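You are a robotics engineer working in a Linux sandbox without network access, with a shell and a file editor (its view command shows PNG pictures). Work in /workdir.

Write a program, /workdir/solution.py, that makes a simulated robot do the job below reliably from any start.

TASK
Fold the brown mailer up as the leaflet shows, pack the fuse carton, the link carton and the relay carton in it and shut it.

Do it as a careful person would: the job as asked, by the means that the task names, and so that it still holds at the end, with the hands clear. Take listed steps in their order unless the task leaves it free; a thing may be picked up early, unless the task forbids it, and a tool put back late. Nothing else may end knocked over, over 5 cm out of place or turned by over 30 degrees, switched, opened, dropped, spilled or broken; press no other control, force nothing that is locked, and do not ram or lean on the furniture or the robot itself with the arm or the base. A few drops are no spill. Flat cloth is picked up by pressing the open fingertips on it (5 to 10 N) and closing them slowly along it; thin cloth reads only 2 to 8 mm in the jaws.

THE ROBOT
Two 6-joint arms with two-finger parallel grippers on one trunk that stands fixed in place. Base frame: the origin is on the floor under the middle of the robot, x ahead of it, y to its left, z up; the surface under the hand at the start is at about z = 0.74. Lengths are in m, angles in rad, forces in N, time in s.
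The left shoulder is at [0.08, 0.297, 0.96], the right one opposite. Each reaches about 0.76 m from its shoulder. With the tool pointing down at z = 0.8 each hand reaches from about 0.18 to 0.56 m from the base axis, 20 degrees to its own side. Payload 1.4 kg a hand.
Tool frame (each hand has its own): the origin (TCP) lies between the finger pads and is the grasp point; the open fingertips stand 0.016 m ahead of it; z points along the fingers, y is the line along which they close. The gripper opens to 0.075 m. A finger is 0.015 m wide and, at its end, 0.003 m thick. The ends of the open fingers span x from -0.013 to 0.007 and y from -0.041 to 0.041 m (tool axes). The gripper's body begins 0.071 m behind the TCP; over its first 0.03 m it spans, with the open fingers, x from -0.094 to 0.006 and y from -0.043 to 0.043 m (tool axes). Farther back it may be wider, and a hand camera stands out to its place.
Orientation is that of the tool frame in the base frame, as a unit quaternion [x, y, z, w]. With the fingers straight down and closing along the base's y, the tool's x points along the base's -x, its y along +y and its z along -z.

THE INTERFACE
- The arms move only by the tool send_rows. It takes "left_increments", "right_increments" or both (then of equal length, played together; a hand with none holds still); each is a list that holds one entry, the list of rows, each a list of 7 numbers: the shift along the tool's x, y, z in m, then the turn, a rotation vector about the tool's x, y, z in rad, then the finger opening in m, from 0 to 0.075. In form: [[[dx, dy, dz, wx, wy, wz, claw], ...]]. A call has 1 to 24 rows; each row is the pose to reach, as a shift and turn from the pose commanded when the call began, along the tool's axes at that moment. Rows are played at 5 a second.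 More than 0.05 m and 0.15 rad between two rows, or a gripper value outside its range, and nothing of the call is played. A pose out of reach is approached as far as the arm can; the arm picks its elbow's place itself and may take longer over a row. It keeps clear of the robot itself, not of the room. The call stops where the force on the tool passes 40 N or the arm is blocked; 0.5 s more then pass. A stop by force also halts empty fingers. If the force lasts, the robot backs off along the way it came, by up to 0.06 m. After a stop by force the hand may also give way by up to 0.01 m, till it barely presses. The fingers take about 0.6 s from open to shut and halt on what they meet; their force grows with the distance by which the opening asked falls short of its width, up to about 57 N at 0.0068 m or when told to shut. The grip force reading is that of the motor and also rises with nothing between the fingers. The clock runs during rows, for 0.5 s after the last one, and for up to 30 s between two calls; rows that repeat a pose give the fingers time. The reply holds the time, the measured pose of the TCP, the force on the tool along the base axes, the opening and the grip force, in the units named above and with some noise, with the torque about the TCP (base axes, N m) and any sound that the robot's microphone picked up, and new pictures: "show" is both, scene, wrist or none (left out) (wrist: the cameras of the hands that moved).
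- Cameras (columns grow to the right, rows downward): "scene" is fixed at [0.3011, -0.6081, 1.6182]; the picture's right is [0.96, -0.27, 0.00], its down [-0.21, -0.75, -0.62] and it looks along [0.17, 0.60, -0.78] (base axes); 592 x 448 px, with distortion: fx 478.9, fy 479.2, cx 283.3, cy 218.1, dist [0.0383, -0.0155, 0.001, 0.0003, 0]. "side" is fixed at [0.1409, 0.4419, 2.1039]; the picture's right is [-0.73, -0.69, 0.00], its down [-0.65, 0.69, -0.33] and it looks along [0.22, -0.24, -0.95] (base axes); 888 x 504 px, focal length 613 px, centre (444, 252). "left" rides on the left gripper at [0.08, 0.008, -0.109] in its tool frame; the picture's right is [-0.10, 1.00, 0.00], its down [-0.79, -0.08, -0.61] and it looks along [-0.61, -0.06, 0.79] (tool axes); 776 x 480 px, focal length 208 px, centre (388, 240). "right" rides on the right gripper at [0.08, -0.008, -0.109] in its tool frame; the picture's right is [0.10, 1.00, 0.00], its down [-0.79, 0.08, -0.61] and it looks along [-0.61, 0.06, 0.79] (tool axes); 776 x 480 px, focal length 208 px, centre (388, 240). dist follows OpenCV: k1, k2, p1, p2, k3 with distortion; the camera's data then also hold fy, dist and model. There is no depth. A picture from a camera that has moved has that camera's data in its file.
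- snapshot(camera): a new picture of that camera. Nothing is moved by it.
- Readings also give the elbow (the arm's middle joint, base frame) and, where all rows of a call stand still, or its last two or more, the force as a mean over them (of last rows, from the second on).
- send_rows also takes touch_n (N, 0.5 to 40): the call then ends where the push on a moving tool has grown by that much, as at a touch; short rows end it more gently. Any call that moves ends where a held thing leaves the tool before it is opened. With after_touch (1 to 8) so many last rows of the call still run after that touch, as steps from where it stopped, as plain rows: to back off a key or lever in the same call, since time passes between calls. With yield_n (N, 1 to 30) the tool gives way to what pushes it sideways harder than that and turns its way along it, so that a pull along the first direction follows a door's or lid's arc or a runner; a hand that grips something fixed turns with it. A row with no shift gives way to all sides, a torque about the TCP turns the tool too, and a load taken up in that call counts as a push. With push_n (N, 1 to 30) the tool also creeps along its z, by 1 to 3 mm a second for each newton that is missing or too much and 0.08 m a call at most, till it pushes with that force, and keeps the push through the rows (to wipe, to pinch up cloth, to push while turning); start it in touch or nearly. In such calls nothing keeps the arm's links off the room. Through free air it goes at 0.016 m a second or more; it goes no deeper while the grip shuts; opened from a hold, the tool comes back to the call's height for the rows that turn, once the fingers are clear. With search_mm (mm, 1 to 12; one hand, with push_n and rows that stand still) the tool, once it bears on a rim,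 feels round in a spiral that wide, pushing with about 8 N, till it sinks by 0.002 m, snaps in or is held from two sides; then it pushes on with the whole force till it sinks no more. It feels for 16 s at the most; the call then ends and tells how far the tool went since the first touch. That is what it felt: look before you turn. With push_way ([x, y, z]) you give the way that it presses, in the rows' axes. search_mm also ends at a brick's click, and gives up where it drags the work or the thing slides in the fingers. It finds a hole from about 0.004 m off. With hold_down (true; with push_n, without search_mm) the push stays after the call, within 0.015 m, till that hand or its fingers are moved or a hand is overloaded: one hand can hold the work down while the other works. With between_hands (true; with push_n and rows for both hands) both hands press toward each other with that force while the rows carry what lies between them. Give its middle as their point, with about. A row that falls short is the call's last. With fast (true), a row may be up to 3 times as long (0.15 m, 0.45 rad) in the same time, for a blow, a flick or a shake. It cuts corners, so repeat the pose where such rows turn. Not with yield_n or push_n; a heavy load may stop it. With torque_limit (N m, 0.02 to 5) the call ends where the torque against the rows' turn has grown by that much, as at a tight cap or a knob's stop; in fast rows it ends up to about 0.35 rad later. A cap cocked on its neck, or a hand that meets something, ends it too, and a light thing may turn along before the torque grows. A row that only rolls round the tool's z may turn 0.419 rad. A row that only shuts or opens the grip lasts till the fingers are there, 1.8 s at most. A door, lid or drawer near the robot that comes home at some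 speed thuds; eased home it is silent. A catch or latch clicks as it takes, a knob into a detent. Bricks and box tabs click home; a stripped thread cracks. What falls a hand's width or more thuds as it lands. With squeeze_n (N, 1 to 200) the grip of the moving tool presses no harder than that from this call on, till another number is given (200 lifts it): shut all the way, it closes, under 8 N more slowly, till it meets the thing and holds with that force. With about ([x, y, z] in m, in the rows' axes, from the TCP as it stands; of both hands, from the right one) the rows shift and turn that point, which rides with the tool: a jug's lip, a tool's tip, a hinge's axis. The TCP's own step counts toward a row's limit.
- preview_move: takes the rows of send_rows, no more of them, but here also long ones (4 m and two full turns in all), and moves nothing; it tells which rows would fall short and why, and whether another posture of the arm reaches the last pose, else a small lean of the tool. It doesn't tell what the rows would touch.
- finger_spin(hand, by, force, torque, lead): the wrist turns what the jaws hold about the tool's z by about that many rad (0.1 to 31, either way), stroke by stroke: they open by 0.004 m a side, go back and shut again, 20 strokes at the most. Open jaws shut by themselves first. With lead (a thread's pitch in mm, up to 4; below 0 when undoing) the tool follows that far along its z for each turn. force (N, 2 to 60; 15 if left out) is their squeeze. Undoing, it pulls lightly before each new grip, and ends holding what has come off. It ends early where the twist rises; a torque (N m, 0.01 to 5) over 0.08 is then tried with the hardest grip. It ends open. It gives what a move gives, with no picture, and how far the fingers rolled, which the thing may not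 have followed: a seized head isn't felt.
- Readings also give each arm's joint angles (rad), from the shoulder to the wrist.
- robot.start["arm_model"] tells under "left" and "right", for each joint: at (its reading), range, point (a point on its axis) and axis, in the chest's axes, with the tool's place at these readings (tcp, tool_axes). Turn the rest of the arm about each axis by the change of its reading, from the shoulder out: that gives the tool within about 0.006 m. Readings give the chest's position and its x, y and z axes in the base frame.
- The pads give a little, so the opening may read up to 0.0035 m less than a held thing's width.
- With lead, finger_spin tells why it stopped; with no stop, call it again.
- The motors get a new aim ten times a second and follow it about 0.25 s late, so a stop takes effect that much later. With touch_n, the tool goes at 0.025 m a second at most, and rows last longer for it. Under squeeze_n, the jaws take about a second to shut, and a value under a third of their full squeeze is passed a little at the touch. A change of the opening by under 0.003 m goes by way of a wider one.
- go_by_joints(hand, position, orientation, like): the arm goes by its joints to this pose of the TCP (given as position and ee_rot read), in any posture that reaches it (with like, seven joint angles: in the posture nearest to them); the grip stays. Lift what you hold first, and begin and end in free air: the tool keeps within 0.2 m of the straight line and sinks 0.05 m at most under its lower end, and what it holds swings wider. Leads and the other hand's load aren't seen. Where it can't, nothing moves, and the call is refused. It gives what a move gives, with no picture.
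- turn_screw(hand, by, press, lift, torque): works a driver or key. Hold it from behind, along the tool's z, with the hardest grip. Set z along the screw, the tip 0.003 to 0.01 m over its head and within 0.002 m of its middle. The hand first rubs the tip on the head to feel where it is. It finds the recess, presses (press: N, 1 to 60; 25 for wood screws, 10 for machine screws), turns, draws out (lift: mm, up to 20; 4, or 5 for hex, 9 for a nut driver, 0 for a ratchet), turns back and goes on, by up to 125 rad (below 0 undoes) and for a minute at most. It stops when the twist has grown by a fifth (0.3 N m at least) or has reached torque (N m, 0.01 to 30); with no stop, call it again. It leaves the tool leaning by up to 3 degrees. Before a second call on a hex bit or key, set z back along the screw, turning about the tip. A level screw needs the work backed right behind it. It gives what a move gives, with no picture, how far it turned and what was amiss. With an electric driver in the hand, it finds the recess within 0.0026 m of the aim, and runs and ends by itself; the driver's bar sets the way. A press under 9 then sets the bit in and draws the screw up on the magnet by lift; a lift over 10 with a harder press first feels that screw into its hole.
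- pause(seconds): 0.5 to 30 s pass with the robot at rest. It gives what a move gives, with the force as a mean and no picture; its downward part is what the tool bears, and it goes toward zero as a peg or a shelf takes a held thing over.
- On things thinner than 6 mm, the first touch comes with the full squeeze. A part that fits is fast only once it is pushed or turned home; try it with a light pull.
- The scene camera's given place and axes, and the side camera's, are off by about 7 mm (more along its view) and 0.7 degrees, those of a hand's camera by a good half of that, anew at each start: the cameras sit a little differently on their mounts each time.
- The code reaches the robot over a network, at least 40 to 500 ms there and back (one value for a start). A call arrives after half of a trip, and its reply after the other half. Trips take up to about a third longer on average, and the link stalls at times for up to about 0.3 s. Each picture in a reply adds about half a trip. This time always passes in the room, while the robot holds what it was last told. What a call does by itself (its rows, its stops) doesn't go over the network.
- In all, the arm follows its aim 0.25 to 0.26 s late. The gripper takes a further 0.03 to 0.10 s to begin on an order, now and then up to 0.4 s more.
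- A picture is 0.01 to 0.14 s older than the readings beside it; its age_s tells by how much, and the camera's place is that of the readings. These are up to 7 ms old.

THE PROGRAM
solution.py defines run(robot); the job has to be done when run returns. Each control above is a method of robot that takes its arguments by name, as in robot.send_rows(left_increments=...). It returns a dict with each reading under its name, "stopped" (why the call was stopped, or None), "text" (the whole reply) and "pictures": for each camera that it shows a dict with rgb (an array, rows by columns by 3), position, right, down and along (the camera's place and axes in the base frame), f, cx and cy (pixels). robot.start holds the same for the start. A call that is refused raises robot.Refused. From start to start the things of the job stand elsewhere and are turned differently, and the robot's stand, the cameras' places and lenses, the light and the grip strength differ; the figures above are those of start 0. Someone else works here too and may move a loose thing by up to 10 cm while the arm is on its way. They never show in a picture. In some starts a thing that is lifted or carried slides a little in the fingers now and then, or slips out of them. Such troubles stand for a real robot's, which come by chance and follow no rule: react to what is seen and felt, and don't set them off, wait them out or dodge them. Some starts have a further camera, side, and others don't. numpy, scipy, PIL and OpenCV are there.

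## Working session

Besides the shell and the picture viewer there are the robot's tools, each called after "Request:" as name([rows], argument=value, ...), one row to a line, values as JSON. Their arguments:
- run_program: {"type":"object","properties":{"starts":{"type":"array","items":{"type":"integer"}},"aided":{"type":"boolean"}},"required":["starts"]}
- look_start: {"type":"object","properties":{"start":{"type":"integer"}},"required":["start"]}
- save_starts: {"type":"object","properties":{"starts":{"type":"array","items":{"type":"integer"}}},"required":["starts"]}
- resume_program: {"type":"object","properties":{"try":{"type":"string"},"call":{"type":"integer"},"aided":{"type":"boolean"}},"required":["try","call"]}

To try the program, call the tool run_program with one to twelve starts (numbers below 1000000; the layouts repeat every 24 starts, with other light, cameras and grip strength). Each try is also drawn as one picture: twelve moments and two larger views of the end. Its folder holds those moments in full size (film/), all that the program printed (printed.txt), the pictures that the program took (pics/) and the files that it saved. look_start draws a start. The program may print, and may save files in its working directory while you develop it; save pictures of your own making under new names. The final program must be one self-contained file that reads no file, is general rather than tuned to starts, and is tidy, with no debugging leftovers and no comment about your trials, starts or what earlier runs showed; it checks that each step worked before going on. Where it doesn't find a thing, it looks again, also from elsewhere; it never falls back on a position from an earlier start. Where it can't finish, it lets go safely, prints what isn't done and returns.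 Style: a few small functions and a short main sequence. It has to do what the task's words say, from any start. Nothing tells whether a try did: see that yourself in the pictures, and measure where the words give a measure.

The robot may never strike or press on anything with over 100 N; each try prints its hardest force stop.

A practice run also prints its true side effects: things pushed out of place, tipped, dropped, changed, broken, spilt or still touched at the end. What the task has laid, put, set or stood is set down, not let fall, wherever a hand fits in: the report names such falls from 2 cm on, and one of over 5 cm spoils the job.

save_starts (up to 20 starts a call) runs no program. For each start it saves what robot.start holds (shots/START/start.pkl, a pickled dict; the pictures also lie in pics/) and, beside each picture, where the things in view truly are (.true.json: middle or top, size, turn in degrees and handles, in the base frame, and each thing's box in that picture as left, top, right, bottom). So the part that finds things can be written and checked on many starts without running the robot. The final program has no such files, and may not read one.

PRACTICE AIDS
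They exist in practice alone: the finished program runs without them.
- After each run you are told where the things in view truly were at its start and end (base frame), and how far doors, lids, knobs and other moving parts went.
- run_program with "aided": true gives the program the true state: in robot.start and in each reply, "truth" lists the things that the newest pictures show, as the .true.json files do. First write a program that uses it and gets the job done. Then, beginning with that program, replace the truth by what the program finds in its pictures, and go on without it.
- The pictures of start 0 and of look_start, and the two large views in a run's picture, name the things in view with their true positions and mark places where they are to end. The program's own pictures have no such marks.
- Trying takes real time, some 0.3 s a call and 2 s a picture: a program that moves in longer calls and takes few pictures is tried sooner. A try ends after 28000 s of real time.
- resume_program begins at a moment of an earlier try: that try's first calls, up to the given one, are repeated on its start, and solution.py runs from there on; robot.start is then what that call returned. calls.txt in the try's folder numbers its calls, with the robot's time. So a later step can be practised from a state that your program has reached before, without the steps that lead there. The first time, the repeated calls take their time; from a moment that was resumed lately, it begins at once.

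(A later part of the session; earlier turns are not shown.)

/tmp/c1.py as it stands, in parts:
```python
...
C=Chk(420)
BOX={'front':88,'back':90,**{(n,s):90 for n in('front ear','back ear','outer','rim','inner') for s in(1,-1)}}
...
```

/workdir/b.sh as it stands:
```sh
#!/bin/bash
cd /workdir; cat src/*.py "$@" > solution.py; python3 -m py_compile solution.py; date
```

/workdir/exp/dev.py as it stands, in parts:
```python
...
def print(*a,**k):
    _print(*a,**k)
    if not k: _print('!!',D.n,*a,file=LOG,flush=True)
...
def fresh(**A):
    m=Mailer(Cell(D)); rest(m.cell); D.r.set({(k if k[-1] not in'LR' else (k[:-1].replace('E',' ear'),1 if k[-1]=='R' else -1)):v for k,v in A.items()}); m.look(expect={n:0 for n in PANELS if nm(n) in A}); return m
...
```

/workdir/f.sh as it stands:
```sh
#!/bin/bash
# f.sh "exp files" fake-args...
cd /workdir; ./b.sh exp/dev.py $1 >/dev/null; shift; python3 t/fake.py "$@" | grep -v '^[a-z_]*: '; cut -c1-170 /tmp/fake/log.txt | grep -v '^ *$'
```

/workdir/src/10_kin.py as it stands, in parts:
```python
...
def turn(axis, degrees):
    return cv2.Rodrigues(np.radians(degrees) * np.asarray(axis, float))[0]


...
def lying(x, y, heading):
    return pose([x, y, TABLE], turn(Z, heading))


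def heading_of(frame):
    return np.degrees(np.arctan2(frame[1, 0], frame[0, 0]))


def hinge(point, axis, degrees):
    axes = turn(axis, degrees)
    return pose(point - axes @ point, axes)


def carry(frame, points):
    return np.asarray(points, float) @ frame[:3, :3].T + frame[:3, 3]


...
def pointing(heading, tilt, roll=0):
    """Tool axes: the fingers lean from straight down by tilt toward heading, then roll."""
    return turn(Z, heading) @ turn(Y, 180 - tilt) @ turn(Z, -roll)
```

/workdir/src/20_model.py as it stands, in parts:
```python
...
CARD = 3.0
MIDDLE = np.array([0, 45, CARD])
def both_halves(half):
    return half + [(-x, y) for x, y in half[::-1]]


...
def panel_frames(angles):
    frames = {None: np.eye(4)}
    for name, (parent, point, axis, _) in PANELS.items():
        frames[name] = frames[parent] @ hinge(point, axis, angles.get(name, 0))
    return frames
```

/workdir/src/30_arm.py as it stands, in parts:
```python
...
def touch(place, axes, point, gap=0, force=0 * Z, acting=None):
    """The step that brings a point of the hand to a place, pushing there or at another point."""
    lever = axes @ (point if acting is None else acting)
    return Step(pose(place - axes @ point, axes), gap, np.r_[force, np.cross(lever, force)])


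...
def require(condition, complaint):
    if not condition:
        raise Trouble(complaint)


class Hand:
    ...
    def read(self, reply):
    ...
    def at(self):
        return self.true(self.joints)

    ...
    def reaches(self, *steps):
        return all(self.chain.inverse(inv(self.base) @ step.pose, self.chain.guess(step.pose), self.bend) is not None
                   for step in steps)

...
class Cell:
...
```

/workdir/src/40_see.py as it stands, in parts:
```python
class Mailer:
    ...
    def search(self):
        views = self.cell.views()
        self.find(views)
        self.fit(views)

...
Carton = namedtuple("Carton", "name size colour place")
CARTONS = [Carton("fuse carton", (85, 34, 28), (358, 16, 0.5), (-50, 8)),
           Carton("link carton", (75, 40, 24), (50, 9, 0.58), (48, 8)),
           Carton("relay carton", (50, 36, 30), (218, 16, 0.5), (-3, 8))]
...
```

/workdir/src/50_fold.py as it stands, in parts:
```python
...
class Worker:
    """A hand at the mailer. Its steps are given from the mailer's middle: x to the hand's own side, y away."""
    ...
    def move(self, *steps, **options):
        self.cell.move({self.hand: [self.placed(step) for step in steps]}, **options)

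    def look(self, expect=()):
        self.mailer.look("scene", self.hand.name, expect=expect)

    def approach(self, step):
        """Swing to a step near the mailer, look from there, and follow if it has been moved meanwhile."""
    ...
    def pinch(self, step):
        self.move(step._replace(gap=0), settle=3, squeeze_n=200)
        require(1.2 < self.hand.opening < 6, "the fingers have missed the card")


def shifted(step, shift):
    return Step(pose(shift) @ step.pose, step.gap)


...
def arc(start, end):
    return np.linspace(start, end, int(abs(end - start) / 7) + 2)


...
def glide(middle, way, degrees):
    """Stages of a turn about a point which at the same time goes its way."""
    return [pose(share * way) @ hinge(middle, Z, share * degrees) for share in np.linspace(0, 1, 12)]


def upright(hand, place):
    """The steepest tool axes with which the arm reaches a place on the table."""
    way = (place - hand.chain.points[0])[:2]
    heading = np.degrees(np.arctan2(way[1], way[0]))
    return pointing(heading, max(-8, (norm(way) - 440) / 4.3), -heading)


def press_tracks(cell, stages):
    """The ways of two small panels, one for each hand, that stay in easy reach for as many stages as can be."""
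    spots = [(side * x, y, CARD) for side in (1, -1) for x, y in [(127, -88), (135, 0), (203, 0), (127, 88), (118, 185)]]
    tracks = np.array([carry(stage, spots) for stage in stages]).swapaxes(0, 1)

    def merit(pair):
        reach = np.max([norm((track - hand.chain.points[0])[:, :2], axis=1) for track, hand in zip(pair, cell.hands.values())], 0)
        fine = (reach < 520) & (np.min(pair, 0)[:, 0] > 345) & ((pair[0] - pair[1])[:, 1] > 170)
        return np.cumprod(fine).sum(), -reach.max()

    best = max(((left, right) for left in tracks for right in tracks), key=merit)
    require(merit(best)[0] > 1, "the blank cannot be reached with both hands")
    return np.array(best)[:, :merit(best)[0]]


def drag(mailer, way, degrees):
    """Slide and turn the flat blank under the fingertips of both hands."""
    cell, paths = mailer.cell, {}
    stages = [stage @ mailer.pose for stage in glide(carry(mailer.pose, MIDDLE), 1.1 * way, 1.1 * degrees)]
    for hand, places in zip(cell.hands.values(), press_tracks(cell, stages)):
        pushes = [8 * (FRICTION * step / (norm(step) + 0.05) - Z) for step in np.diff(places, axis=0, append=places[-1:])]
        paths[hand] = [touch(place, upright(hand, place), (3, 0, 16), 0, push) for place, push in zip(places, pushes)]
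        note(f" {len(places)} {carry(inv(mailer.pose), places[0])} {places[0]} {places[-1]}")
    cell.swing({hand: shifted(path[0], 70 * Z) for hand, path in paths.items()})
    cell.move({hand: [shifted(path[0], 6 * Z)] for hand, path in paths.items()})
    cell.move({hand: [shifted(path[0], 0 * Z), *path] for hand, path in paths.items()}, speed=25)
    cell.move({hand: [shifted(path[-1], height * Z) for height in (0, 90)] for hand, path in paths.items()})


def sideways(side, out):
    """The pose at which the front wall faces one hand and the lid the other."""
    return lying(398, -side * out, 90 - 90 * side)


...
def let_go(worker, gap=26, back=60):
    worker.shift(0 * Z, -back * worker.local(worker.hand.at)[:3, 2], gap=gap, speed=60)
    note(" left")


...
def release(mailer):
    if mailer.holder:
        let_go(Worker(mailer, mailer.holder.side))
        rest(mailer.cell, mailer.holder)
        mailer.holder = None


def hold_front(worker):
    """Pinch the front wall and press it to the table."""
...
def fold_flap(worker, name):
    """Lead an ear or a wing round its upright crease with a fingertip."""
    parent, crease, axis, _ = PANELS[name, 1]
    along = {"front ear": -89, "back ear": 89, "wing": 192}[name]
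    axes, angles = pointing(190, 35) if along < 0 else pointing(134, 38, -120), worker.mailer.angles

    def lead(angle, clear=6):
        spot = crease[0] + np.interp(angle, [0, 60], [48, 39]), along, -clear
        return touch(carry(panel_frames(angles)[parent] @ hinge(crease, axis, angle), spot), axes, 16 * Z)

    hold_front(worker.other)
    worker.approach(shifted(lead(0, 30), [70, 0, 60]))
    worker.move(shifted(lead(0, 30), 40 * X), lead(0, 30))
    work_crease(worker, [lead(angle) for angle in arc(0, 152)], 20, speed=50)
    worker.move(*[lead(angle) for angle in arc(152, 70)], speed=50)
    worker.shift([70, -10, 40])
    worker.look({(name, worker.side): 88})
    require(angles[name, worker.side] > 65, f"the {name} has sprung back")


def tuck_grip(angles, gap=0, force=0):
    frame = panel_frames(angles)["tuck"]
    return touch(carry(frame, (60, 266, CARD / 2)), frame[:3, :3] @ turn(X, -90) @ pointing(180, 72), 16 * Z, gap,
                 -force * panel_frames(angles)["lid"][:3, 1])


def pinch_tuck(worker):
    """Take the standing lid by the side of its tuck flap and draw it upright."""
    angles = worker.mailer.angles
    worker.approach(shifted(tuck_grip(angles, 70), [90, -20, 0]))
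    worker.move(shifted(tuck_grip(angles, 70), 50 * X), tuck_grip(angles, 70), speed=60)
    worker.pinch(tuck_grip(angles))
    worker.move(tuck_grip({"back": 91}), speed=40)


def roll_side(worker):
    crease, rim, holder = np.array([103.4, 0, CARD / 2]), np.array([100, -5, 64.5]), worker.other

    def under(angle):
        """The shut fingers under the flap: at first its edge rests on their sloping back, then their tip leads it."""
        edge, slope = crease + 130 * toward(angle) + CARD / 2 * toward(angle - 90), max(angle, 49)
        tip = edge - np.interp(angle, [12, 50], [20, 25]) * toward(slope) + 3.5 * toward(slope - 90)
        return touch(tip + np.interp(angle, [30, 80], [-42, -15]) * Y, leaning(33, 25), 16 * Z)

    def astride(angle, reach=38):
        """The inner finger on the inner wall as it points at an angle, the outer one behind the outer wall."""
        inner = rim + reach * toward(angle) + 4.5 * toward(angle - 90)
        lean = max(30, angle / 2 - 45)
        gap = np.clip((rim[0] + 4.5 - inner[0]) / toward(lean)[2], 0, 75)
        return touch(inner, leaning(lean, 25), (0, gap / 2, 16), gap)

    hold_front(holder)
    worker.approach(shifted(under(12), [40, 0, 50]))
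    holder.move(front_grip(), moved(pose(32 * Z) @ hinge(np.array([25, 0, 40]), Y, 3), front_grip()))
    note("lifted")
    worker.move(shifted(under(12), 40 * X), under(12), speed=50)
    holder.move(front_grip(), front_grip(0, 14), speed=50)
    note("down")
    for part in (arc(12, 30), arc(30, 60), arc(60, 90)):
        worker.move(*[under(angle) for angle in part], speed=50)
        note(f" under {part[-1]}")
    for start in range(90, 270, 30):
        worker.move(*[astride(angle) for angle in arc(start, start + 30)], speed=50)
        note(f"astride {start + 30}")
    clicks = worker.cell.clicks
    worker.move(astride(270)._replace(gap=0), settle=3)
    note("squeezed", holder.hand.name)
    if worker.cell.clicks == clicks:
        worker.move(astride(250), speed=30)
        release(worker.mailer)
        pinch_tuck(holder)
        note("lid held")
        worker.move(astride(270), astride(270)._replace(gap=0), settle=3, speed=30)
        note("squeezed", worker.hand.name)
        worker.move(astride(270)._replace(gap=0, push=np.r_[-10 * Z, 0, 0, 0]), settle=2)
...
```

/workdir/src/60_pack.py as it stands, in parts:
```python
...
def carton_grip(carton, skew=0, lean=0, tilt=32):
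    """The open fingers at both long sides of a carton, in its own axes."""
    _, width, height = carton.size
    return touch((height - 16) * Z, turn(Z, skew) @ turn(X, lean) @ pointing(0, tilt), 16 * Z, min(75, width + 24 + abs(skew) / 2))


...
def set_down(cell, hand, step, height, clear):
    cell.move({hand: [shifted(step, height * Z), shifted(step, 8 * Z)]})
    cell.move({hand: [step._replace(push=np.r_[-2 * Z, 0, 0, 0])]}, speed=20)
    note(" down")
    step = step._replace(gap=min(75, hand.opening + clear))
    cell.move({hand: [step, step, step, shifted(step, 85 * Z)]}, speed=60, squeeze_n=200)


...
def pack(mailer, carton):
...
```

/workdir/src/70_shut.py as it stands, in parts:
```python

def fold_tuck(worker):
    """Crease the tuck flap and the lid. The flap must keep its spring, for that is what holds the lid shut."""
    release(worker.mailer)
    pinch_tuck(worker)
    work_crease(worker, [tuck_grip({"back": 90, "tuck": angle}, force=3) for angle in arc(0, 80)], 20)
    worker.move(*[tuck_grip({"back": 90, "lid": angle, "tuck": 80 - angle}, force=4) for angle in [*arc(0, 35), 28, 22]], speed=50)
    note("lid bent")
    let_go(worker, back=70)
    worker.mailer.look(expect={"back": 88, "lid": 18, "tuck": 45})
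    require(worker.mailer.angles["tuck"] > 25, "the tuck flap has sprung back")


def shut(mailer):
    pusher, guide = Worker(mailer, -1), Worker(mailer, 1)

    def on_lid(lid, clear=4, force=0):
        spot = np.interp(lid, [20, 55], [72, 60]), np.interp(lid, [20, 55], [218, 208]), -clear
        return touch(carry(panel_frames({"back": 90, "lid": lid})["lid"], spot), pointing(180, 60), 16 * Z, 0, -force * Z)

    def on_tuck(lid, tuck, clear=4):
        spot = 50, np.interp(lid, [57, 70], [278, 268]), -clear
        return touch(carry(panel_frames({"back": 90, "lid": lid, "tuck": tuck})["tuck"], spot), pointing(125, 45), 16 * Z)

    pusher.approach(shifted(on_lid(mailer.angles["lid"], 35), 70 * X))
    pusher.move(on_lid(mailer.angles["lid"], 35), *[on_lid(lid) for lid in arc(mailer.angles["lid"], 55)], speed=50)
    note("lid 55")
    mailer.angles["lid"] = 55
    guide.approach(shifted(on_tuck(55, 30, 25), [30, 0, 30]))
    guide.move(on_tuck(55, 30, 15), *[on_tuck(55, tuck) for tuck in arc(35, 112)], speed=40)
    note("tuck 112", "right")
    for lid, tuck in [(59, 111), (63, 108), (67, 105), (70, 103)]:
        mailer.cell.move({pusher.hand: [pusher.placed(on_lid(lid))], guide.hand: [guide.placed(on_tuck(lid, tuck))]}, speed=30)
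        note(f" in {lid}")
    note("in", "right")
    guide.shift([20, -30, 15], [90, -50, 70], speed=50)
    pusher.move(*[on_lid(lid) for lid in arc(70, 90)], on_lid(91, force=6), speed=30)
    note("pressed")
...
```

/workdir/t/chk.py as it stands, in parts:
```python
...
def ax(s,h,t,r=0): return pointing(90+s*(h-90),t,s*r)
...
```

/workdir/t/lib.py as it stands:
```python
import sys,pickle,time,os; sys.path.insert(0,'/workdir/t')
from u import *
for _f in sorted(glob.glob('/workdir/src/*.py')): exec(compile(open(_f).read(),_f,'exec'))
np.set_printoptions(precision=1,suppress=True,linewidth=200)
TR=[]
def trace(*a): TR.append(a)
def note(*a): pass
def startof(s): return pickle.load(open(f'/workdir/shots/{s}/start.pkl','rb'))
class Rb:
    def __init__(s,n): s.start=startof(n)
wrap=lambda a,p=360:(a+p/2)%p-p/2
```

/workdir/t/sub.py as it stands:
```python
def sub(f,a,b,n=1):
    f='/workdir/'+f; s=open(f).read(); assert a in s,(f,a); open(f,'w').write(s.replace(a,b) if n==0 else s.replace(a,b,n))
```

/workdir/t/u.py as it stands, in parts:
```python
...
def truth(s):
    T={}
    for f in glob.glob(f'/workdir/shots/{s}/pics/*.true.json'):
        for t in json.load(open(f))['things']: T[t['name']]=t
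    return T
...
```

```bash
cd /workdir && python3 - <<'E'
exec(open('/workdir/t/sub.py').read())
sub('src/50_fold.py',"""    spots = [(side * x, y, CARD) for side in (1, -1) for x, y in [(127, -88), (135, 0), (203, 0), (127, 88), (118, 185)]]
""","""    spots = [(x, y, CARD) for x, y in both_halves([(0, -85), (127, -88), (135, 0), (203, 0), (127, 88), (118, 185), (0, 265)])]
""")
sub('src/50_fold.py',"""        note(f" {len(places)} {carry(inv(mailer.pose), places[0])} {places[0]} {places[-1]}")
""","")
sub('src/50_fold.py',"""for height in (0, 90)] for hand, path in paths.items()})
""","""for height in (0, 90)] for hand, path in paths.items()})
    note(f" drag {len(places)} aimed {stages[len(places) - 1][:2, 3].round()} {heading_of(stages[len(places) - 1]):.0f}")
""")
sub('src/60_pack.py',"""speed=60, squeeze_n=200)""","speed=60)")
E
cat > /tmp/d.py <<'E'
exec(open('/workdir/t/lib.py').read())
c=Cell(Rb(0)); rng=np.random.default_rng(0)
for k in range(48):
    t=truth(k%24)['brown mailer']; P=lying(*(1000*np.array(t['centre'][:2])+(k>23)*rng.uniform(-70,70,2)),t['yaw']); side=1 if abs(heading_of(P))<90 else -1; goal=sideways(side,30); out=[]
    try:
      for i in range(9):
        way,deg=carry(goal,MIDDLE)-carry(P,MIDDLE),heading_of(goal@inv(P))
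        if abs(way[0])<15 and abs(way[1])<30 and abs(deg)<8: break
        deg*=norm(way)<70
        st=[s@P for s in glide(carry(P,MIDDLE),1.1*way,1.1*deg)]; tr=press_tracks(c,st); n=tr.shape[1]; out.append(n); f=.8*1.1*(n-1)/11
        for h,pl in zip(c.hands.values(),tr):
            if not h.reaches(*[shifted(touch(p,upright(h,p),(3,0,16)),z*Z) for p in pl[[0,-1]] for z in(0,90)]): out.append('X')
        P=glide(carry(P,MIDDLE),f*way,f*deg)[-1]@P
    except Trouble as e: out.append(f'T{P[:2,3].round()}{heading_of(P):.0f}')
    print(k,*out,end=' | ')
E
python3 /tmp/d.py
```

```text
0 12 7 12 | 1 6 7 12 | 2 12 12 | 3 12 7 12 | 4 12 12 | 5 12 7 12 | 6 12 12 | 7 6 6 12 | 8 12 7 12 | 9 10 12 | 10 12 7 12 | 11 12 12 | 12 12 8 12 | 13 12 8 12 | 14 12 12 | 15 8 12 | 16 12 12 | 17 12 | 18 6 7 12 | 19 12 8 12 | 20 11 6 12 | 21 11 7 12 | 22 12 8 12 | 23 12 8 12 | 24 12 7 12 | 25 12 8 12 | 26 2 2 12 12 | 27 12 7 12 | 28 12 12 | 29 8 12 | 30 12 12 | 31 6 5 12 | 32 12 7 12 | 33 12 | 34 12 7 12 | 35 12 12 | 36 8 12 8 12 | 37 12 8 12 | 38 9 12 12 | 39 12 7 12 | 40 8 12 | 41 12 | 42 6 7 12 | 43 12 8 12 | 44 12 6 12 | 45 11 7 12 | 46 12 8 12 | 47 10 6 7 12 | 
```

```bash
cd /workdir && cat > exp/f1.py <<'E'
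def go():
    m=fresh(front=83,back=70,tuck=-7,frontEL=90,frontER=90,backEL=86,backER=86); L,R=Worker(m,-1),Worker(m,1)
    if os.environ.get('SW'): L,R=R,L
    roll_side(R); roll_side(L)
E
time ./f.sh exp/f1.py 18 420 0 -90 | head -80
```

```text
         
line 1172, in run
    try: go()
         
line 1179, in go
    m=fresh(front=83,back=70,tuck=-7,frontEL=90,frontER=90,backEL=86,backER=86); L,R=Worker(m,-1),Worker(m,1)
line 1166, in fresh
    m=Mailer(Cell(D)); rest(m.cell); D.r.set({(k if k[-1] not in'LR' else (k[:-1].replace('E',' ear'),1 if k[-1]=='R' else -1)):v for k,v in A.items()}); m.look(expect={n:0 for n in PANELS if nm(n) in A}); return m
                                                                                                                                                          
line 469, in look
    self.fit(self.cell.views(*cameras))
    
line 1148, in f
    judge(m)
    
line 1135, in judge
    P=D.G@lying(*D.M[:3]); e=offset(P,m.pose); e=np.r_[e[:2],np.degrees(e[5])]; ea={n:m.angles[n]-D.A.get(n,0) for n in m.bent}
                             
line 50, in offset
    step = np.linalg.inv(start) @ end
           
ValueError: matmul: Input operand 1 does not have enough dimensions (has 0, gufunc core with signature (n?,k),(k,m?)->(n?,m?) requires 1)

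END 2 2s real 0s (420, 0, -90, 0) {'fuse carton': (530, 385, 740, 0, 0), 'link carton': (530, -385, 740, 0, 0), 'relay carton': (470, 462, 740, 0, 0)} front=83 back=64 li
real	0m0.951s
user	0m1.026s
sys	0m0.100s
```

```bash
cd /workdir && sed -i 's/    m=Mailer(Cell(D)); rest(m.cell); D.r.set/    m=Mailer(Cell(D)); m.pose=D.r.B; rest(m.cell); D.r.set/' exp/dev.py && sed -i 's/back=70/back=77/' exp/f1.py && time ./f.sh exp/f1.py 18 420 0 -90 | head -70
```

```text
dry run ok
7 10s hold front l e[0 -1 0] F[1 0 8] g3.1 (419, 0, -90, 0) front=90 back=74 tuck=-7 frontER=90 backER=86 frontEL=90 backEL=86
       Lf/front:62N
10 13s lifted l e[-1 -1 -1] F[1 0 0] g3.1 (417, 0, -90, 14) front=76 back=71 outerL=2
       Lf/front:62N
12 18s down l e[-2 0 -1] F[0 1 12] g3.1 (420, 2, -90, 0) front=90 back=74 outerR=5 rimR=4 innerR=3 outerL=0
       Rf/innerR:5N Lf/front:79N Rf/table:4
13 19s under 30.0 r e[1 1 -1] F[2 0 -1] g-4.0 (421, 2, -90, 0) outerR=26 rimR=2 innerR=2
       Rf/innerR:4N Lf/front:63N Rf/table:4
14 22s under 60.0 r e[1 0 -1] F[1 0 -1] g-4.0 (421, 3, -90, 0) outerR=57
       Rf/innerR:1N Lf/front:64N
15 25s under 90.0 r e[1 0 -1] F[1 -1 0] g-4.0 (422, 3, -90, 0) backER=88 outerR=87
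       Rf/innerR:1N Lf/front:64N
16 26s astride 120 r e[1 0 0] F[2 -1 1] g39.2 (422, 4, -90, 0) backER=92 outerR=90 rimR=27
       Rf/innerR:4N Lf/front:63N Rf/outerR:1 Rf/rimR:2
17 28s astride 150 r e[0 0 2] F[2 -1 2] g70.4 (422, 4, -89, 0) backER=96 rimR=54 innerR=4
       Rf/innerR:2N Rf/outerR:1N Lf/front:63N Rf/rimR:1 Rf/front_earR:3
18 30s astride 180 r e[0 1 2] F[2 0 1] g60.1 (422, 4, -90, 0) back=76 backER=96 rimR=62 innerR=29
       Rf/innerR:5N Rf/outerR:3N Lf/front:63N Rf/front_earR:3
19 31s astride 210 r e[-1 1 2] F[2 -1 3] g45.9 (423, 4, -90, 0) backER=95 rimR=58 innerR=64
       Rf/innerR:3N Rf/outerR:2N Lf/front:63N Rf/front_earR:3
20 33s astride 240 r e[-2 2 3] F[3 -2 7] g28.9  backER=89 outerR=89 rimR=51 innerR=99
       Rf/innerR:9N Rf/outerR:6N Lf/front:63N Rf/front_earR:3
21 34s astride 270 r e[-6 2 4] F[0 -2 7] g16.4  back=78 rimR=53 innerR=116
       Rf/innerR:31N Rf/outerR:47N Lf/front:63N Rf/rimR:1 Rf/front_earR:3 RF/rimR:7 RF/innerR:8
22 36s squeezed r e[-3 2 3] F[0 -2 6] g9.2 (422, 4, -90, 0) back=80 backER=90 outerR=90 rimR=61 innerR=119
       Rf/innerR:63N Rf/outerR:58N Lf/front:62N Rf/rimR:1 Rf/front_earR:3 RF/rimR:5 RF/innerR:5 RF/outerR:9 Rf/back_earR:9
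24 39s left l e[0 0 0] F[1 0 0] g26.0  front=83 outerR=89 rimR=64 innerR=98
       Rf/innerR:51N Rf/outerR:53N Lf/front:61N Rf/rimR:4 Rf/front_earR:4 RF/rimR:8 RF/innerR:8 RF/outerR:9
TROUBLE the left hand cannot reach [522. 166. 944.] [-0.1 -0.9 -0.3]
END 25 42s real 8s (422, 4, -90, 0) {'fuse carton': (530, 385, 740, 0, 0), 'link carton': (530, -385, 740, 0, 0), 'relay carton': (470, 462, 740, 0, 0)} front=83 back=80 
!! 25 dry run ok
real	0m8.903s
user	0m8.740s
sys	0m0.166s
```

```bash
cd /workdir && python3 - <<'E'
exec(open('/workdir/t/sub.py').read())
s=open('/workdir/src/50_fold.py').read()
a=s.index('def tuck_grip('); b=s.index('def pinch_tuck(')
s=s[:a]+'''def tuck_grip(angles, gap=0, force=0):
    frames, nod = panel_frames(angles), sum(angles.get(name, 0) for name in ("back", "lid", "tuck")) - 90
    return touch(carry(frames["tuck"], (60, 264, CARD / 2)), turn(X, max(-5, nod)) @ pointing(180, 62), 16 * Z, gap,
                 -force * frames["lid"][:3, 1])


'''+s[b:]
open('/workdir/src/50_fold.py','w').write(s)
sub('src/50_fold.py',"worker.approach(shifted(tuck_grip(angles, 70), [90, -20, 0]))","worker.approach(shifted(tuck_grip(angles, 70), [80, -25, 0]))")
E
time ./f.sh exp/f1.py 18 420 0 -90 | tail -n +26 | head -60
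```

```text
22 36s squeezed r e[-3 2 3] F[0 -2 6] g9.2 (422, 4, -90, 0) back=80 backER=90 outerR=90 rimR=61 innerR=119
       Rf/innerR:63N Rf/outerR:58N Lf/front:62N Rf/rimR:1 Rf/front_earR:3 RF/rimR:5 RF/innerR:5 RF/outerR:9 Rf/back_earR:9
24 39s left l e[0 0 0] F[1 0 0] g26.0  front=83 outerR=89 rimR=64 innerR=98
       Rf/innerR:51N Rf/outerR:53N Lf/front:61N Rf/rimR:4 Rf/front_earR:4 RF/rimR:8 RF/innerR:8 RF/outerR:9
30 51s lid held l e[1 -2 0] F[0 1 0] g3.0 (424, 3, -90, 0) back=90 lid=3 tuck=-3
       Rf/outerR:2N Lf/tuck:66N Rf/innerR:2N Rf/front_earR:3 Rf/back_earR:7 Rf/rimR:7 RF/innerR:8 RF/outerR:9 RF/rimR:9 RF/lid:9
31 53s squeezed r e[0 1 1] F[0 0 1] g9.6 (424, 4, -90, 0) outerR=90 rimR=90 innerR=90
       Rf/innerR:56N Rf/outerR:61N Lf/tuck:62N Rf/rimR:1 Rf/front_earR:3 Rf/back_earR:3 RF/rimR:3 RF/innerR:4 RF/outerR:6 Rm5/tuck:6 RF/wingR:8 RF/lid:8 RF/front_earR:8
32 54s pushed r e[0 1 0] F[0 1 10] g9.6  
       Rf/innerR:45N Rf/outerR:50N Lf/tuck:62N Rf/rimR:1 Rf/front_earR:3 Rf/back_earR:3 RF/rimR:4 RF/outerR:6 RF/innerR:6 Rm5/tuck:7 RF/front_earR:8 RF/wingR:8 RF/lid:8
33 56s left l e[0 0 0] F[1 -1 0] g26.0  back=84 lid=-0 tuck=-7
       Rf/innerR:45N Rf/outerR:50N Lf/tuck:3N Rf/rimR:1 Rf/front_earR:3 Rf/back_earR:3 RF/rimR:4 RF/outerR:5 RF/innerR:5 RF/front_earR:7
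35 62s left r e[0 0 0] F[0 1 0] g36.0  
       Rf/innerR:45N Rf/outerR:49N Rf/rimR:1 Rf/front_earR:3 RF/rimR:3 RF/outerR:4 RF/innerR:4 Rf/back_earR:6 RF/front_earR:7
41 69s hold front r e[0 0 0] F[0 -1 8] g3.2  front=90
       Rf/front:58N
44 73s lifted r e[2 -2 -2] F[-1 0 -1] g3.1 (421, 4, -90, 8) front=83
       Rf/front:60N
46 78s down r e[1 -1 0] F[0 -1 14] g3.2 (423, 3, -90, 0) front=90 outerL=6 rimL=4 innerL=3
       Lf/innerL:1N Rf/front:60N Lf/table:5
47 79s under 30.0 l e[-1 0 -1] F[-1 0 -1] g-4.0  outerL=27 rimL=2 innerL=2
       Lf/innerL:3N Rf/front:59N Lf/table:5
48 82s under 60.0 l e[-1 0 -1] F[-1 0 -1] g-4.0 (423, 3, -91, 0) outerL=57
       Lf/innerL:1N Rf/front:61N
49 85s under 90.0 l e[-1 0 -1] F[-1 0 0] g-4.0 (424, 2, -91, 0) backEL=89 outerL=87
       Lf/innerL:1N Rf/front:60N
50 86s astride 120 l e[-1 1 0] F[-2 0 1] g39.2  backEL=90 outerL=90 rimL=27
       Lf/innerL:4N Rf/front:61N Lf/outerL:1 Lf/rimL:2
51 88s astride 150 l e[0 1 1] F[-2 0 1] g70.3 (424, 1, -91, 0) rimL=54 innerL=4
       Lf/innerL:2N Rf/front:60N Lf/outerL:0 Lf/rimL:1 Lf/front_earL:4
52 90s astride 180 l e[0 1 2] F[-2 -1 2] g60.2  rimL=81 innerL=5
       Lf/innerL:2N Lf/outerL:2N Rf/front:60N Lf/front_earL:3
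53 91s astride 210 l e[0 1 2] F[-1 -1 2] g45.9  backEL=89 outerL=88 rimL=83 innerL=39
       Lf/innerL:4N Lf/outerL:4N Rf/front:59N Lf/front_earL:3
54 93s astride 240 l e[1 2 2] F[-1 0 2] g28.5  rimL=88 innerL=63
       Lf/innerL:2N Lf/outerL:2N Rf/front:61N Lf/front_earL:4 Lf/back_earL:8
55 94s astride 270 l e[3 2 2] F[1 -1 2] g10.0  outerL=90 rimL=90 innerL=90
       Lf/innerL:8N Lf/outerL:9N Rf/front:60N Lf/rimL:1 Lf/front_earL:3 Lf/back_earL:5 LF/rimL:5 LF/outerL:7 LF/innerL:7
56 96s squeezed l e[3 1 2] F[2 0 2] g9.7  
       Lf/innerL:43N Lf/outerL:58N Rf/front:60N Lf/rimL:1 Lf/front_earL:3 Lf/back_earL:5 LF/rimL:5 LF/outerL:7 LF/innerL:7
58 99s left r e[0 0 0] F[-1 0 0] g26.0 (424, 1, -90, 0) front=84
       Rf/front:64N Lf/outerL:55N Lf/innerL:36N Lf/rimL:3 Lf/front_earL:6 LF/rimL:6 LF/innerL:7 Lf/back_earL:8
64 111s lid held r e[-1 0 3] F[1 0 1] g3.1 (434, -3, -90, 1) back=91 lid=4 tuck=-4
       Rf/tuck:70N Lf/innerL:0 Lf/rimL:2 Lf/outerL:2 Lf/front_earL:4 LF/rimL:7 LF/innerL:8
65 112s squeezed l e[2 2 2] F[0 -1 3] g9.6 (434, -2, -90, 1) 
       Lf/innerL:59N Lf/outerL:52N Rf/tuck:69N Lf/rimL:1 Lf/front_earL:3 LF/rimL:6 LF/outerL:7 LF/innerL:7 Lm5/tuck:7 Lf/back_earL:8
66 114s pushed l e[2 2 2] F[1 0 12] g9.6  
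       Lf/innerL:47N Lf/outerL:50N Rf/tuck:61N Lf/rimL:1 Lf/front_earL:3 LF/rimL:6 LF/outerL:7 LF/innerL:7 Lm5/tuck:7 Lf/back_earL:8
67 116s left r e[0 0 0] F[-1 -1 0] g26.0 (434, -2, -90, 0) back=84 lid=-0 tuck=-7
       Lf/innerL:58N Lf/outerL:62N Rf/tuck:1N Lf/rimL:1 Lf/front_earL:3 LF/rimL:5 LF/outerL:6 LF/innerL:6 Lf/back_earL:8 LF/front_earL:8
69 122s left l e[0 0 0] F[0 1 0] g36.0 (434, -1, -90, 0) 
       Lf/innerL:48N Lf/outerL:61N Lf/rimL:1 Lf/front_earL:3 LF/rimL:4 LF/outerL:5 LF/innerL:5 LF/front_earL:8
END 70 122s real 19s (434, -1, -90, 0) {'fuse carton': (530, 385, 740, 0, 0), 'link carton': (530, -385, 740, 0, 0), 'relay carton': (470, 462, 740, 0, 0)} front=84 back=
!! 70 dry run ok
real	0m19.695s
user	0m19.478s
sys	0m0.204s
```

```bash
cd /workdir && python3 - <<'E'
exec(open('/workdir/t/sub.py').read())
sub('src/50_fold.py',"    clicks = worker.cell.clicks\n","")
sub('src/50_fold.py',"    hold_front(holder)\n","    clicks = worker.cell.clicks\n    hold_front(holder)\n")
E
cat > exp/f2.py <<'E'
def go():
    m=fresh(front=84,back=85,tuck=-7,frontEL=90,frontER=90,backEL=90,backER=90,outerL=90,outerR=90,rimL=90,rimR=90,innerL=90,innerR=90); L,R=Worker(m,-1),Worker(m,1)
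    note('x')
    for c in CARTONS: pack(m,c)
    for w in R,L: fold_flap(w,'wing')
    fold_tuck(L); shut(m)
E
time ./f.sh exp/f2.py 18 420 0 -90 | head -70
```

```text
dry run ok
2 2s x l e[0 0 0] F[0 0 0] g60.0 (420, 0, -90, 0) front=84 back=84 tuck=-7 frontER=90 backER=90 outerR=90 rimR=90 innerR=90 frontEL=90 backEL=90 outerL=90 rimL=90 innerL=
9 10s picked fuse carton l e[0 -1 -1] F[0 0 -1] g34.2  
       Lf/fuse:33N Lf/table:8
14 18s down l e[-1 -1 0] F[-1 -1 4] g34.3  
       Lf/fuse:25N LF/innerL:3 LF/rimL:4 LF/front_earL:7 Lf/innerL:8 Lf/floor:8
15 20s packed l e[0 0 0] F[0 0 0] g43.3  
       LF/innerL:0N LF/rimL:1 Lf/fuse:25N LF/front_earL:4 Lf/innerL:4 Lf/rimL:6 LF/outerL:6 Lf/front_earL:8 Lf/floor:8
24 31s picked link carton r e[0 -1 -1] F[0 0 -1] g40.2  
       Rf/link:30N Rf/table:4
29 39s down r e[1 -1 0] F[1 -1 4] g40.2  
       Rf/link:25N RF/innerR:0 RF/rimR:1 RF/front_earR:4 Rf/floor:4 RF/outerR:6 Rf/innerR:7 Rf/table:7 Rf/rimR:9
30 42s packed r e[0 0 0] F[0 0 0] g49.2 (420, -1, -90, 0) 
       RF/innerR:2N RF/rimR:1 Rf/link:25N RF/front_earR:4 Rf/floor:4 Rf/innerR:5 RF/outerR:6 Rf/rimR:6 Rf/table:8 Rf/front_earR:8
39 53s picked relay carton l e[0 0 0] F[0 0 -1] g36.2  
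       Lf/relay:33N
44 61s down l e[-1 -1 0] F[-1 -1 4] g36.2  
       Lf/relay:25N Lf/fuse:2 Lf/link:6
45 64s packed l e[0 0 0] F[0 0 0] g45.2  
       Lf/fuse:0N Lf/link:0 Lf/relay:25N
52 74s hold front l e[0 -1 0] F[1 0 8] g3.1 (419, -1, -90, 0) front=90
       Lf/front:63N
58 86s over r e[6 3 -2] F[4 0 1] g-4.0 (424, 4, -89, 0) wingR=134
       Rf/wingR:7N Lf/front:64N
62 93s left l e[0 0 0] F[1 0 0] g26.0 (425, 4, -89, 0) front=84 wingR=78
       Rf/wingR:3N Lf/front:65N
68 106s hold front r e[0 0 0] F[0 -1 8] g3.2  front=90
       Rf/front:58N
74 117s over l e[-6 3 -2] F[-4 0 1] g-4.0 (427, 0, -90, 0) wingL=136
       Lf/wingL:8N Rf/front:63N
78 124s left r e[0 0 0] F[-1 0 0] g26.0 (426, 0, -90, 0) front=84 wingL=79
       Lf/wingL:3N Rf/front:63N
86 141s over l e[-1 0 0] F[-1 -1 4] g3.1 (438, 1, -91, 0) back=91 lid=4 tuck=74
       Lf/tuck:65N
TROUBLE the left hand cannot reach [410.  74. 918.] [ 0.5 -0.9 -0.1]
END 86 141s real 22s (438, 1, -91, 0) {'fuse carton': (450, 56, 743, -3, 0), 'link carton': (447, -45, 743, -3, 0), 'relay carton': (453, 6, 743, -2, 0)} front=84 back=91
!! 86 dry run ok
real	0m22.696s
user	0m22.691s
sys	0m0.103s
```

```bash
cd /workdir && python3 - <<'E'
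exec(open('/workdir/t/sub.py').read())
sub('src/50_fold.py','''    along = {"front ear": -89, "back ear": 89, "wing": 192}[name]
    axes, angles = pointing(190, 35) if along < 0 else pointing(134, 38, -120), worker.mailer.angles

    def lead(angle, clear=6):
''','''    angles = worker.mailer.angles

    def lead(angle, clear=6):
        along, axes = {"front ear": (-89, pointing(190, 35)), "back ear": (89, pointing(134, 38, -120)),
                       "wing": (192, pointing(np.interp(angle, [0, 110], [185, 148]), 58))}[name]
''')
sub('src/40_see.py','(-50, 8)','(-48, 6)'); sub('src/40_see.py','(48, 8)','(45, 6)'); sub('src/40_see.py','(-3, 8)','(-3, 6)')
sub('src/60_pack.py','(height - 16)','(height - 15)'); sub('src/60_pack.py','79, 9)','79, 7)')
sub('src/70_shut.py','arc(0, 80)','arc(0, 74)'); sub('src/70_shut.py','80 - angle','74 - angle')
sub('src/50_fold.py',"""    worker.pinch(tuck_grip(angles))
    worker.move(tuck_grip({"back": 91}), speed=40)
""","""    note(" at tuck")
    worker.pinch(tuck_grip(angles))
    note(" pinched")
    worker.move(tuck_grip({"back": 90}, force=4), speed=40)
    note(" upright")
""")
sub('exp/f2.py',"    for c in CARTONS: pack(m,c)\n","    if os.environ.get('P'):\n        for c in CARTONS: pack(m,c)\n")
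E
time P=1 ./f.sh exp/f2.py 18 420 0 -90 | tail -n +21 | head -70
```

```text
52 74s hold front l e[0 -1 0] F[1 0 8] g3.1 (419, 0, -90, 0) front=90
       Lf/front:64N
TROUBLE the right hand cannot reach [ 526. -224.  939.] [-0.1  0.8 -0.5]
END 52 74s real 6s (419, 0, -90, 0) {'fuse carton': (434, 50, 743, 0, 0), 'link carton': (439, -46, 743, 1, 0), 'relay carton': (437, 4, 743, 1, 0)} front=90 back=84 lid=
!! 52 dry run ok
real	0m6.284s
user	0m6.306s
sys	0m0.097s
```

```bash
cd /workdir && sed -i 's/\[185, 148\]), 58/[174, 148]), 56/' src/50_fold.py && time P=1 ./f.sh exp/f2.py 18 420 0 -90 | tail -n +23 | head -70
```

```text
58 86s over r e[9 8 0] F[6 0 2] g-4.2 (424, 7, -88, 0) wingR=132
       Rf/wingR:7N Lf/front:64N
62 93s left l e[0 0 0] F[1 0 0] g26.0 (425, 6, -89, 0) front=84 wingR=77
       Lf/front:65N Rf/wingR:4N
68 102s hold front r e[0 0 0] F[0 -1 8] g3.2 (426, 6, -89, 0) front=90
       Rf/front:58N Rf/wingR:6
74 113s over l e[-10  7 -1] F[-6 0 2] g-4.2 (428, 1, -91, 0) wingL=132
       Lf/wingL:6N Rf/front:63N
78 120s left r e[0 0 0] F[-1 0 0] g26.0 (427, 1, -90, 0) front=84 wingL=78
       Rf/front:62N Lf/wingL:4N
82 128s at tuck l e[0 0 0] F[0 1 0] g70.0  
83 129s pinched l e[0 -3 1] F[0 -1 1] g3.0 (431, 1, -90, 0) lid=2 tuck=-2
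       Lf/tuck:62N
84 130s upright l e[0 -2 0] F[0 0 4] g3.0 (432, 1, -90, 0) back=91 tuck=-4
       Lf/tuck:65N
86 133s over l e[-1 0 0] F[-1 -1 4] g3.1 (437, 2, -90, 0) lid=3 tuck=70
       Lf/tuck:67N
87 137s lid bent l e[-1 1 -2] F[0 -1 4] g3.0 (429, -1, -94, 1) lid=23 tuck=50 wingR=82 wingL=82
       Lf/tuck:69N
88 139s left l e[0 0 0] F[1 0 -1] g26.0 (429, -1, -94, 0) back=86 lid=5 tuck=37 wingR=77 wingL=78
       Lf/tuck:2N
93 148s lid 55 l e[-1 2 1] F[-1 1 1] g-4.0 (427, -2, -94, 0) back=91 lid=52 wingR=88 wingL=88
       Lf/lid:11N Lf/wingL:1 Lf/tuck:1
96 155s tuck 112 r e[0 -4 -2] F[1 -3 2] g-4.0 (441, 0, -90, 0) back=84 lid=72 tuck=64
       Rf/tuck:3N Lf/lid:2N Lf/wingL:8
97 156s in 59 l e[0 0 0] F[-1 1 0] g-4.0  lid=74
       Rf/tuck:2N Lf/lid:5
98 157s in 63 l e[0 0 0] F[-1 0 0] g-4.0 (442, 0, -90, 0) back=86 tuck=62
       Rf/tuck:2N Lf/lid:4
99 158s in 67 l e[0 0 0] F[-1 0 0] g-4.0  back=87 lid=75 tuck=61
       Rf/tuck:2N Lf/lid:2
100 158s in 70 l e[0 0 0] F[-1 0 0] g-4.0  back=88
       Rf/tuck:2N Lf/lid:0
100 158s in l e[0 0 0] F[-1 0 0] g-4.0  
102 164s pressed l e[1 3 6] F[-4 0 12] g-4.0  back=91 lid=87 tuck=11
       Lf/lid:11N Rf/tuck:2N
106 172s shut l e[0 0 0] F[0 0 0] g60.0  lid=63 tuck=37
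       Lf/lid:10N Lf/tuck:3 Lf/wingL:5
TROUBLE the lid has come up again
END 106 172s real 53s (442, 0, -90, 0) {'fuse carton': (433, 47, 743, -10, 0), 'link carton': (425, -49, 743, -8, 0), 'relay carton': (425, 0, 743, -10, 0)} front=84 back
!! 106 dry run ok
real	0m54.526s
user	0m51.037s
sys	0m0.372s
```

```bash
cd /workdir && cat > /tmp/c3.py <<'E'
exec(open('/tmp/c1.py').read().split('def wing')[0])
s=-1
for slant in(62,72,80):
  for l in(-15,-25,-35,-45):
    out=[]
    for a in range(90,136,8):
        A={**BOX,'tuck':a,'lid':l,('wing',1):88,('wing',-1):88}; F=panel_frames(A)['tuck']
        try:
            Q,jm,D=C.at({s:touch(carry(F,(s*60,270,1.5)),F[:3,:3]@turn(X,-90)@ax(s,180,slant),16*Z,3)},A)
            out.append(f'{a}:J{jm:.0f}/{min([20]+[v for k,v in D.items() if "tuck" not in k]):.0f}')
        except Trouble: out.append(f'{a}:-')
    print(slant,l,*out)
E
python3 /tmp/c3.py
```

```text
62 -15 90:J18/6 98:J5/-1 106:- 114:- 122:- 130:-
62 -25 90:J35/6 98:J22/-1 106:J9/-8 114:- 122:- 130:-
62 -35 90:J39/6 98:J38/-1 106:J25/-8 114:J13/-16 122:J1/-17 130:-
62 -45 90:J37/6 98:J38/-1 106:J39/-8 114:J28/-16 122:J16/-17 130:J4/-17
72 -15 90:J17/4 98:J6/-1 106:- 114:- 122:- 130:-
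72 -25 90:J28/4 98:J21/-1 106:J11/-8 114:J1/-16 122:- 130:-
72 -35 90:J26/4 98:J27/-1 106:J25/-8 114:J14/-16 122:J4/-19 130:-
72 -45 90:J24/4 98:J25/-1 106:J26/-8 114:J27/-16 122:J17/-19 130:J7/-19
80 -15 90:J17/3 98:J8/-2 106:J0/-7 114:- 122:- 130:-
80 -25 90:J17/3 98:J18/-2 106:J12/-7 114:J4/-15 122:- 130:-
80 -35 90:J16/3 98:J17/-2 106:J17/-7 114:J15/-15 122:J7/-20 130:-
80 -45 90:J15/3 98:J16/-2 106:J16/-7 114:J17/-15 122:J17/-20 130:J10/-20
```

```bash
cd /workdir && cat > /tmp/c3.py <<'E'
exec(open('/tmp/c1.py').read().split('def wing')[0])
s=-1
for slant in(35,45,55):
  for r in(30,38):
    out=[]
    for l,a in[(-6,1),(22,-22),(22,-10),(-35,45),(-35,100),(-35,112),(-42,112),(-42,120),(-5,62)]:
        A={**BOX,'tuck':a,'lid':l,('wing',1):88,('wing',-1):88}; F=panel_frames(A)['tuck']
        try:
            Q,jm,D=C.at({s:touch(carry(F,(s*55,236+r,1.5)),F[:3,:3]@turn(X,-90)@ax(s,180,slant),16*Z,3),1:touch(np.array([25,-59,40]),ax(1,180,33),16*Z)},A)
            d=min([(20,'')]+[(v,k) for k,v in D.items() if not re.search('L[fp].1/tuck|R[Ffp].1/front$',k)])
            out.append(f'{l},{a}:J{jm:.0f}/{d[0]:.0f}{d[1]}')
        except Trouble: out.append(f'{a}:-')
    print(slant,r,*out)
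E
sed -i '1i import re' /tmp/c3.py; python3 /tmp/c3.py
```

```text
35 30 -6,1:J5/19LF-1/tuck 22,-22:J30/-9Rm5/tuck 22,-10:J47/-13Rm5/tuck -35,45:J31/19LF-1/tuck -35,100:J40/7Lf-1/wingL -35,112:J19/2LF-1/wingL -42,112:J33/2LF-1/wingL -42,120:J17/-3LF-1/wingL -5,62:J38/9Rm5/tuck
35 38 -6,1:J1/20 22,-22:J28/-9Rm5/tuck 22,-10:J46/-13Rm5/tuck -35,45:J29/20 -35,100:J40/12Lf-1/wingL -35,112:J19/7Lf-1/wingL -42,112:J32/7Lf-1/wingL -42,120:J16/2LF-1/wingL -5,62:J37/9Rm5/tuck
45 30 -6,1:J17/19LF-1/tuck 22,-22:J38/-9Rm5/tuck 22,-10:J51/-13Rm5/tuck -35,45:J39/19LF-1/tuck -35,100:J39/-1Lf-1/wingL -35,112:J17/-4Lf-1/wingL -42,112:J29/-4Lf-1/wingL -42,120:J15/-8LF-1/wingL -5,62:J36/9Rm5/tuck
45 38 -6,1:J15/20 22,-22:J37/-9Rm5/tuck 22,-10:J51/-13Rm5/tuck -35,45:J38/20 -35,100:J39/5Lf-1/wingL -35,112:J16/-0Lf-1/wingL -42,112:J29/-0Lf-1/wingL -42,120:J14/-4Lf-1/wingL -5,62:J35/9Rm5/tuck
55 30 -6,1:J28/18LF+1/tuck 22,-22:J36/-9Rm5/tuck 22,-10:J40/-13Rm5/tuck -35,45:J37/18LF+1/tuck -35,100:J37/-4Lf-1/wingL -35,112:J16/-9Lf-1/wingL -42,112:J28/-9Lf-1/wingL -42,120:J14/-9Lf-1/wingL -5,62:J35/9Rm5/tuck
55 38 -6,1:J26/20 22,-22:J36/-9Rm5/tuck 22,-10:J40/-13Rm5/tuck -35,45:J37/20 -35,100:J36/-2Lf-1/wingL -35,112:J15/-8Lf-1/wingL -42,112:J27/-8Lf-1/wingL -42,120:J13/-9Lf-1/wingL -5,62:J34/9Rm5/tuck
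```

```bash
cd /workdir && python3 - <<'E'
exec(open('/workdir/t/sub.py').read())
s=open('/workdir/src/50_fold.py').read()
a=s.index('def tuck_grip('); b=s.index('def roll_side(')
s=s[:a]+'''def tuck_grip(angles, gap=0, force=0):
    frames, nod = panel_frames(angles), sum(angles.get(name, 0) for name in ("back", "lid", "tuck")) - 90
    return touch(carry(frames["tuck"], (56, 273, CARD / 2)), turn(X, max(0, nod)) @ pointing(180, 42), 16 * Z, gap,
                 -force * frames["lid"][:3, 1])


def pinch_tuck(worker):
    """Take the standing lid by the corner of its tuck flap and draw it upright."""
    angles = worker.mailer.angles
    worker.approach(shifted(tuck_grip(angles, 70), [90, -20, 0]))
    worker.move(shifted(tuck_grip(angles, 70), 60 * X), tuck_grip(angles, 70), speed=60)
    worker.pinch(tuck_grip(angles))
    worker.move(tuck_grip({"back": 90}, force=3), speed=40)
    note(" upright")


'''+s[b:]
open('/workdir/src/50_fold.py','w').write(s)
s=open('/workdir/src/70_shut.py').read()
a=s.index('def fold_tuck('); b=s.index('def shut(')
s=s[:a]+'''def fold_tuck(worker):
    """Crease the tuck flap, with the lid leant back to suit the wrist. Its spring is what will hold the lid shut."""
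    def bent(lid, tuck):
        return tuck_grip({"back": 87, "lid": lid, "tuck": tuck}, force=2)

    hold_front(worker.other)
    pinch_tuck(worker)
    worker.move(*[bent(-angle, angle) for angle in arc(0, 36)], speed=50)
    note("lid back")
    worker.move(*[bent(-36, angle) for angle in arc(36, 114)])
    note("tuck bent")
    worker.move(*[bent(-36, angle) for angle in arc(114, 60)], *[bent(angle, 60) for angle in arc(-36, 2)], speed=50)
    let_go(worker, back=50)
    worker.look({"back": 87, "lid": -5, "tuck": 60})
    require(worker.mailer.angles["tuck"] > 40, "the tuck flap has sprung back")
    release(worker.mailer)


'''+s[b:]
open('/workdir/src/70_shut.py','w').write(s)
sub('src/70_shut.py',"on_tuck(55, 30, 25), [30, 0, 30]","on_tuck(55, 45, 25), [30, 0, 30]")
sub('src/70_shut.py',"on_tuck(55, 30, 15), *[on_tuck(55, tuck) for tuck in arc(35, 112)]","on_tuck(55, 45, 15), *[on_tuck(55, tuck) for tuck in arc(50, 112)]")
sub('src/70_shut.py','''        return touch(carry(panel_frames({"back": 90, "lid": lid, "tuck": tuck})["tuck"], spot), pointing(125, 45), 16 * Z)''','''        frame = panel_frames({"back": 90, "lid": lid, "tuck": tuck})["tuck"]
        return touch(carry(frame, spot), pointing(125, 45), 16 * Z, 0, max(0, tuck - 60) / 25 * frame[:3, 2])''')
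sub('src/50_fold.py','''        along, axes = {"front ear": (-89, pointing(190, 35)), "back ear": (89, pointing(134, 38, -120)),
                       "wing": (192, pointing(np.interp(angle, [0, 110], [174, 148]), 56))}[name]
        spot = crease[0] + np.interp(angle, [0, 60], [48, 39]), along, -clear
        return touch(carry(panel_frames(angles)[parent] @ hinge(crease, axis, angle), spot), axes, 16 * Z)
''','''        along, lever, force, axes = {
            "front ear": (-89, 39, 0, pointing(190, 35)),
            "back ear": (89, 39, 0.7, pointing(134, 38, -120)),
            "wing": (192, 46, 2, pointing(np.interp(angle, [0, 110], [174, 148]), 56))}[name]
        frame = panel_frames(angles)[parent] @ hinge(crease, axis, angle)
        spot = crease[0] + np.interp(angle, [0, 60], [47, lever]), along, -clear
        return touch(carry(frame, spot), axes, 16 * Z, 0, force * angle / 150 * frame[:3, 2])
''')
E
time P=1 ./f.sh exp/f2.py 18 420 0 -90 | tail -n +23 | head -70
```

```text
58 86s over r e[7 9 2] F[5 0 2] g-4.1 (425, 6, -88, 0) lid=-1 wingR=138
       Rf/wingR:8N Lf/front:64N
62 93s left l e[0 0 0] F[1 0 0] g26.0 (426, 5, -90, 0) front=84 lid=-0 wingR=81
       Lf/front:63N Rf/wingR:3N
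68 102s hold front r e[0 0 0] F[0 -1 8] g3.2  front=90
       Rf/front:59N
74 113s over l e[-7 8 2] F[-4 0 2] g-4.1 (428, 1, -91, 0) lid=-1 wingL=139
       Lf/wingL:5N Rf/front:62N
82 125s upright l e[1 -3 0] F[0 0 3] g3.1 (427, 0, -91, 0) back=90 lid=2 tuck=-3 wingL=81
       Lf/tuck:64N Lf/wingL:3N Rf/front:63N
TROUBLE the left hand cannot reach [544.  66. 955.] [-0.  -0.7 -0.7]
END 82 125s real 23s (427, 0, -91, 0) {'fuse carton': (441, 50, 743, 0, 0), 'link carton': (444, -47, 743, 0, 0), 'relay carton': (444, 3, 743, 0, 0)} front=90 back=90 li
!! 82 dry run ok
real	0m23.675s
user	0m23.529s
sys	0m0.147s
```

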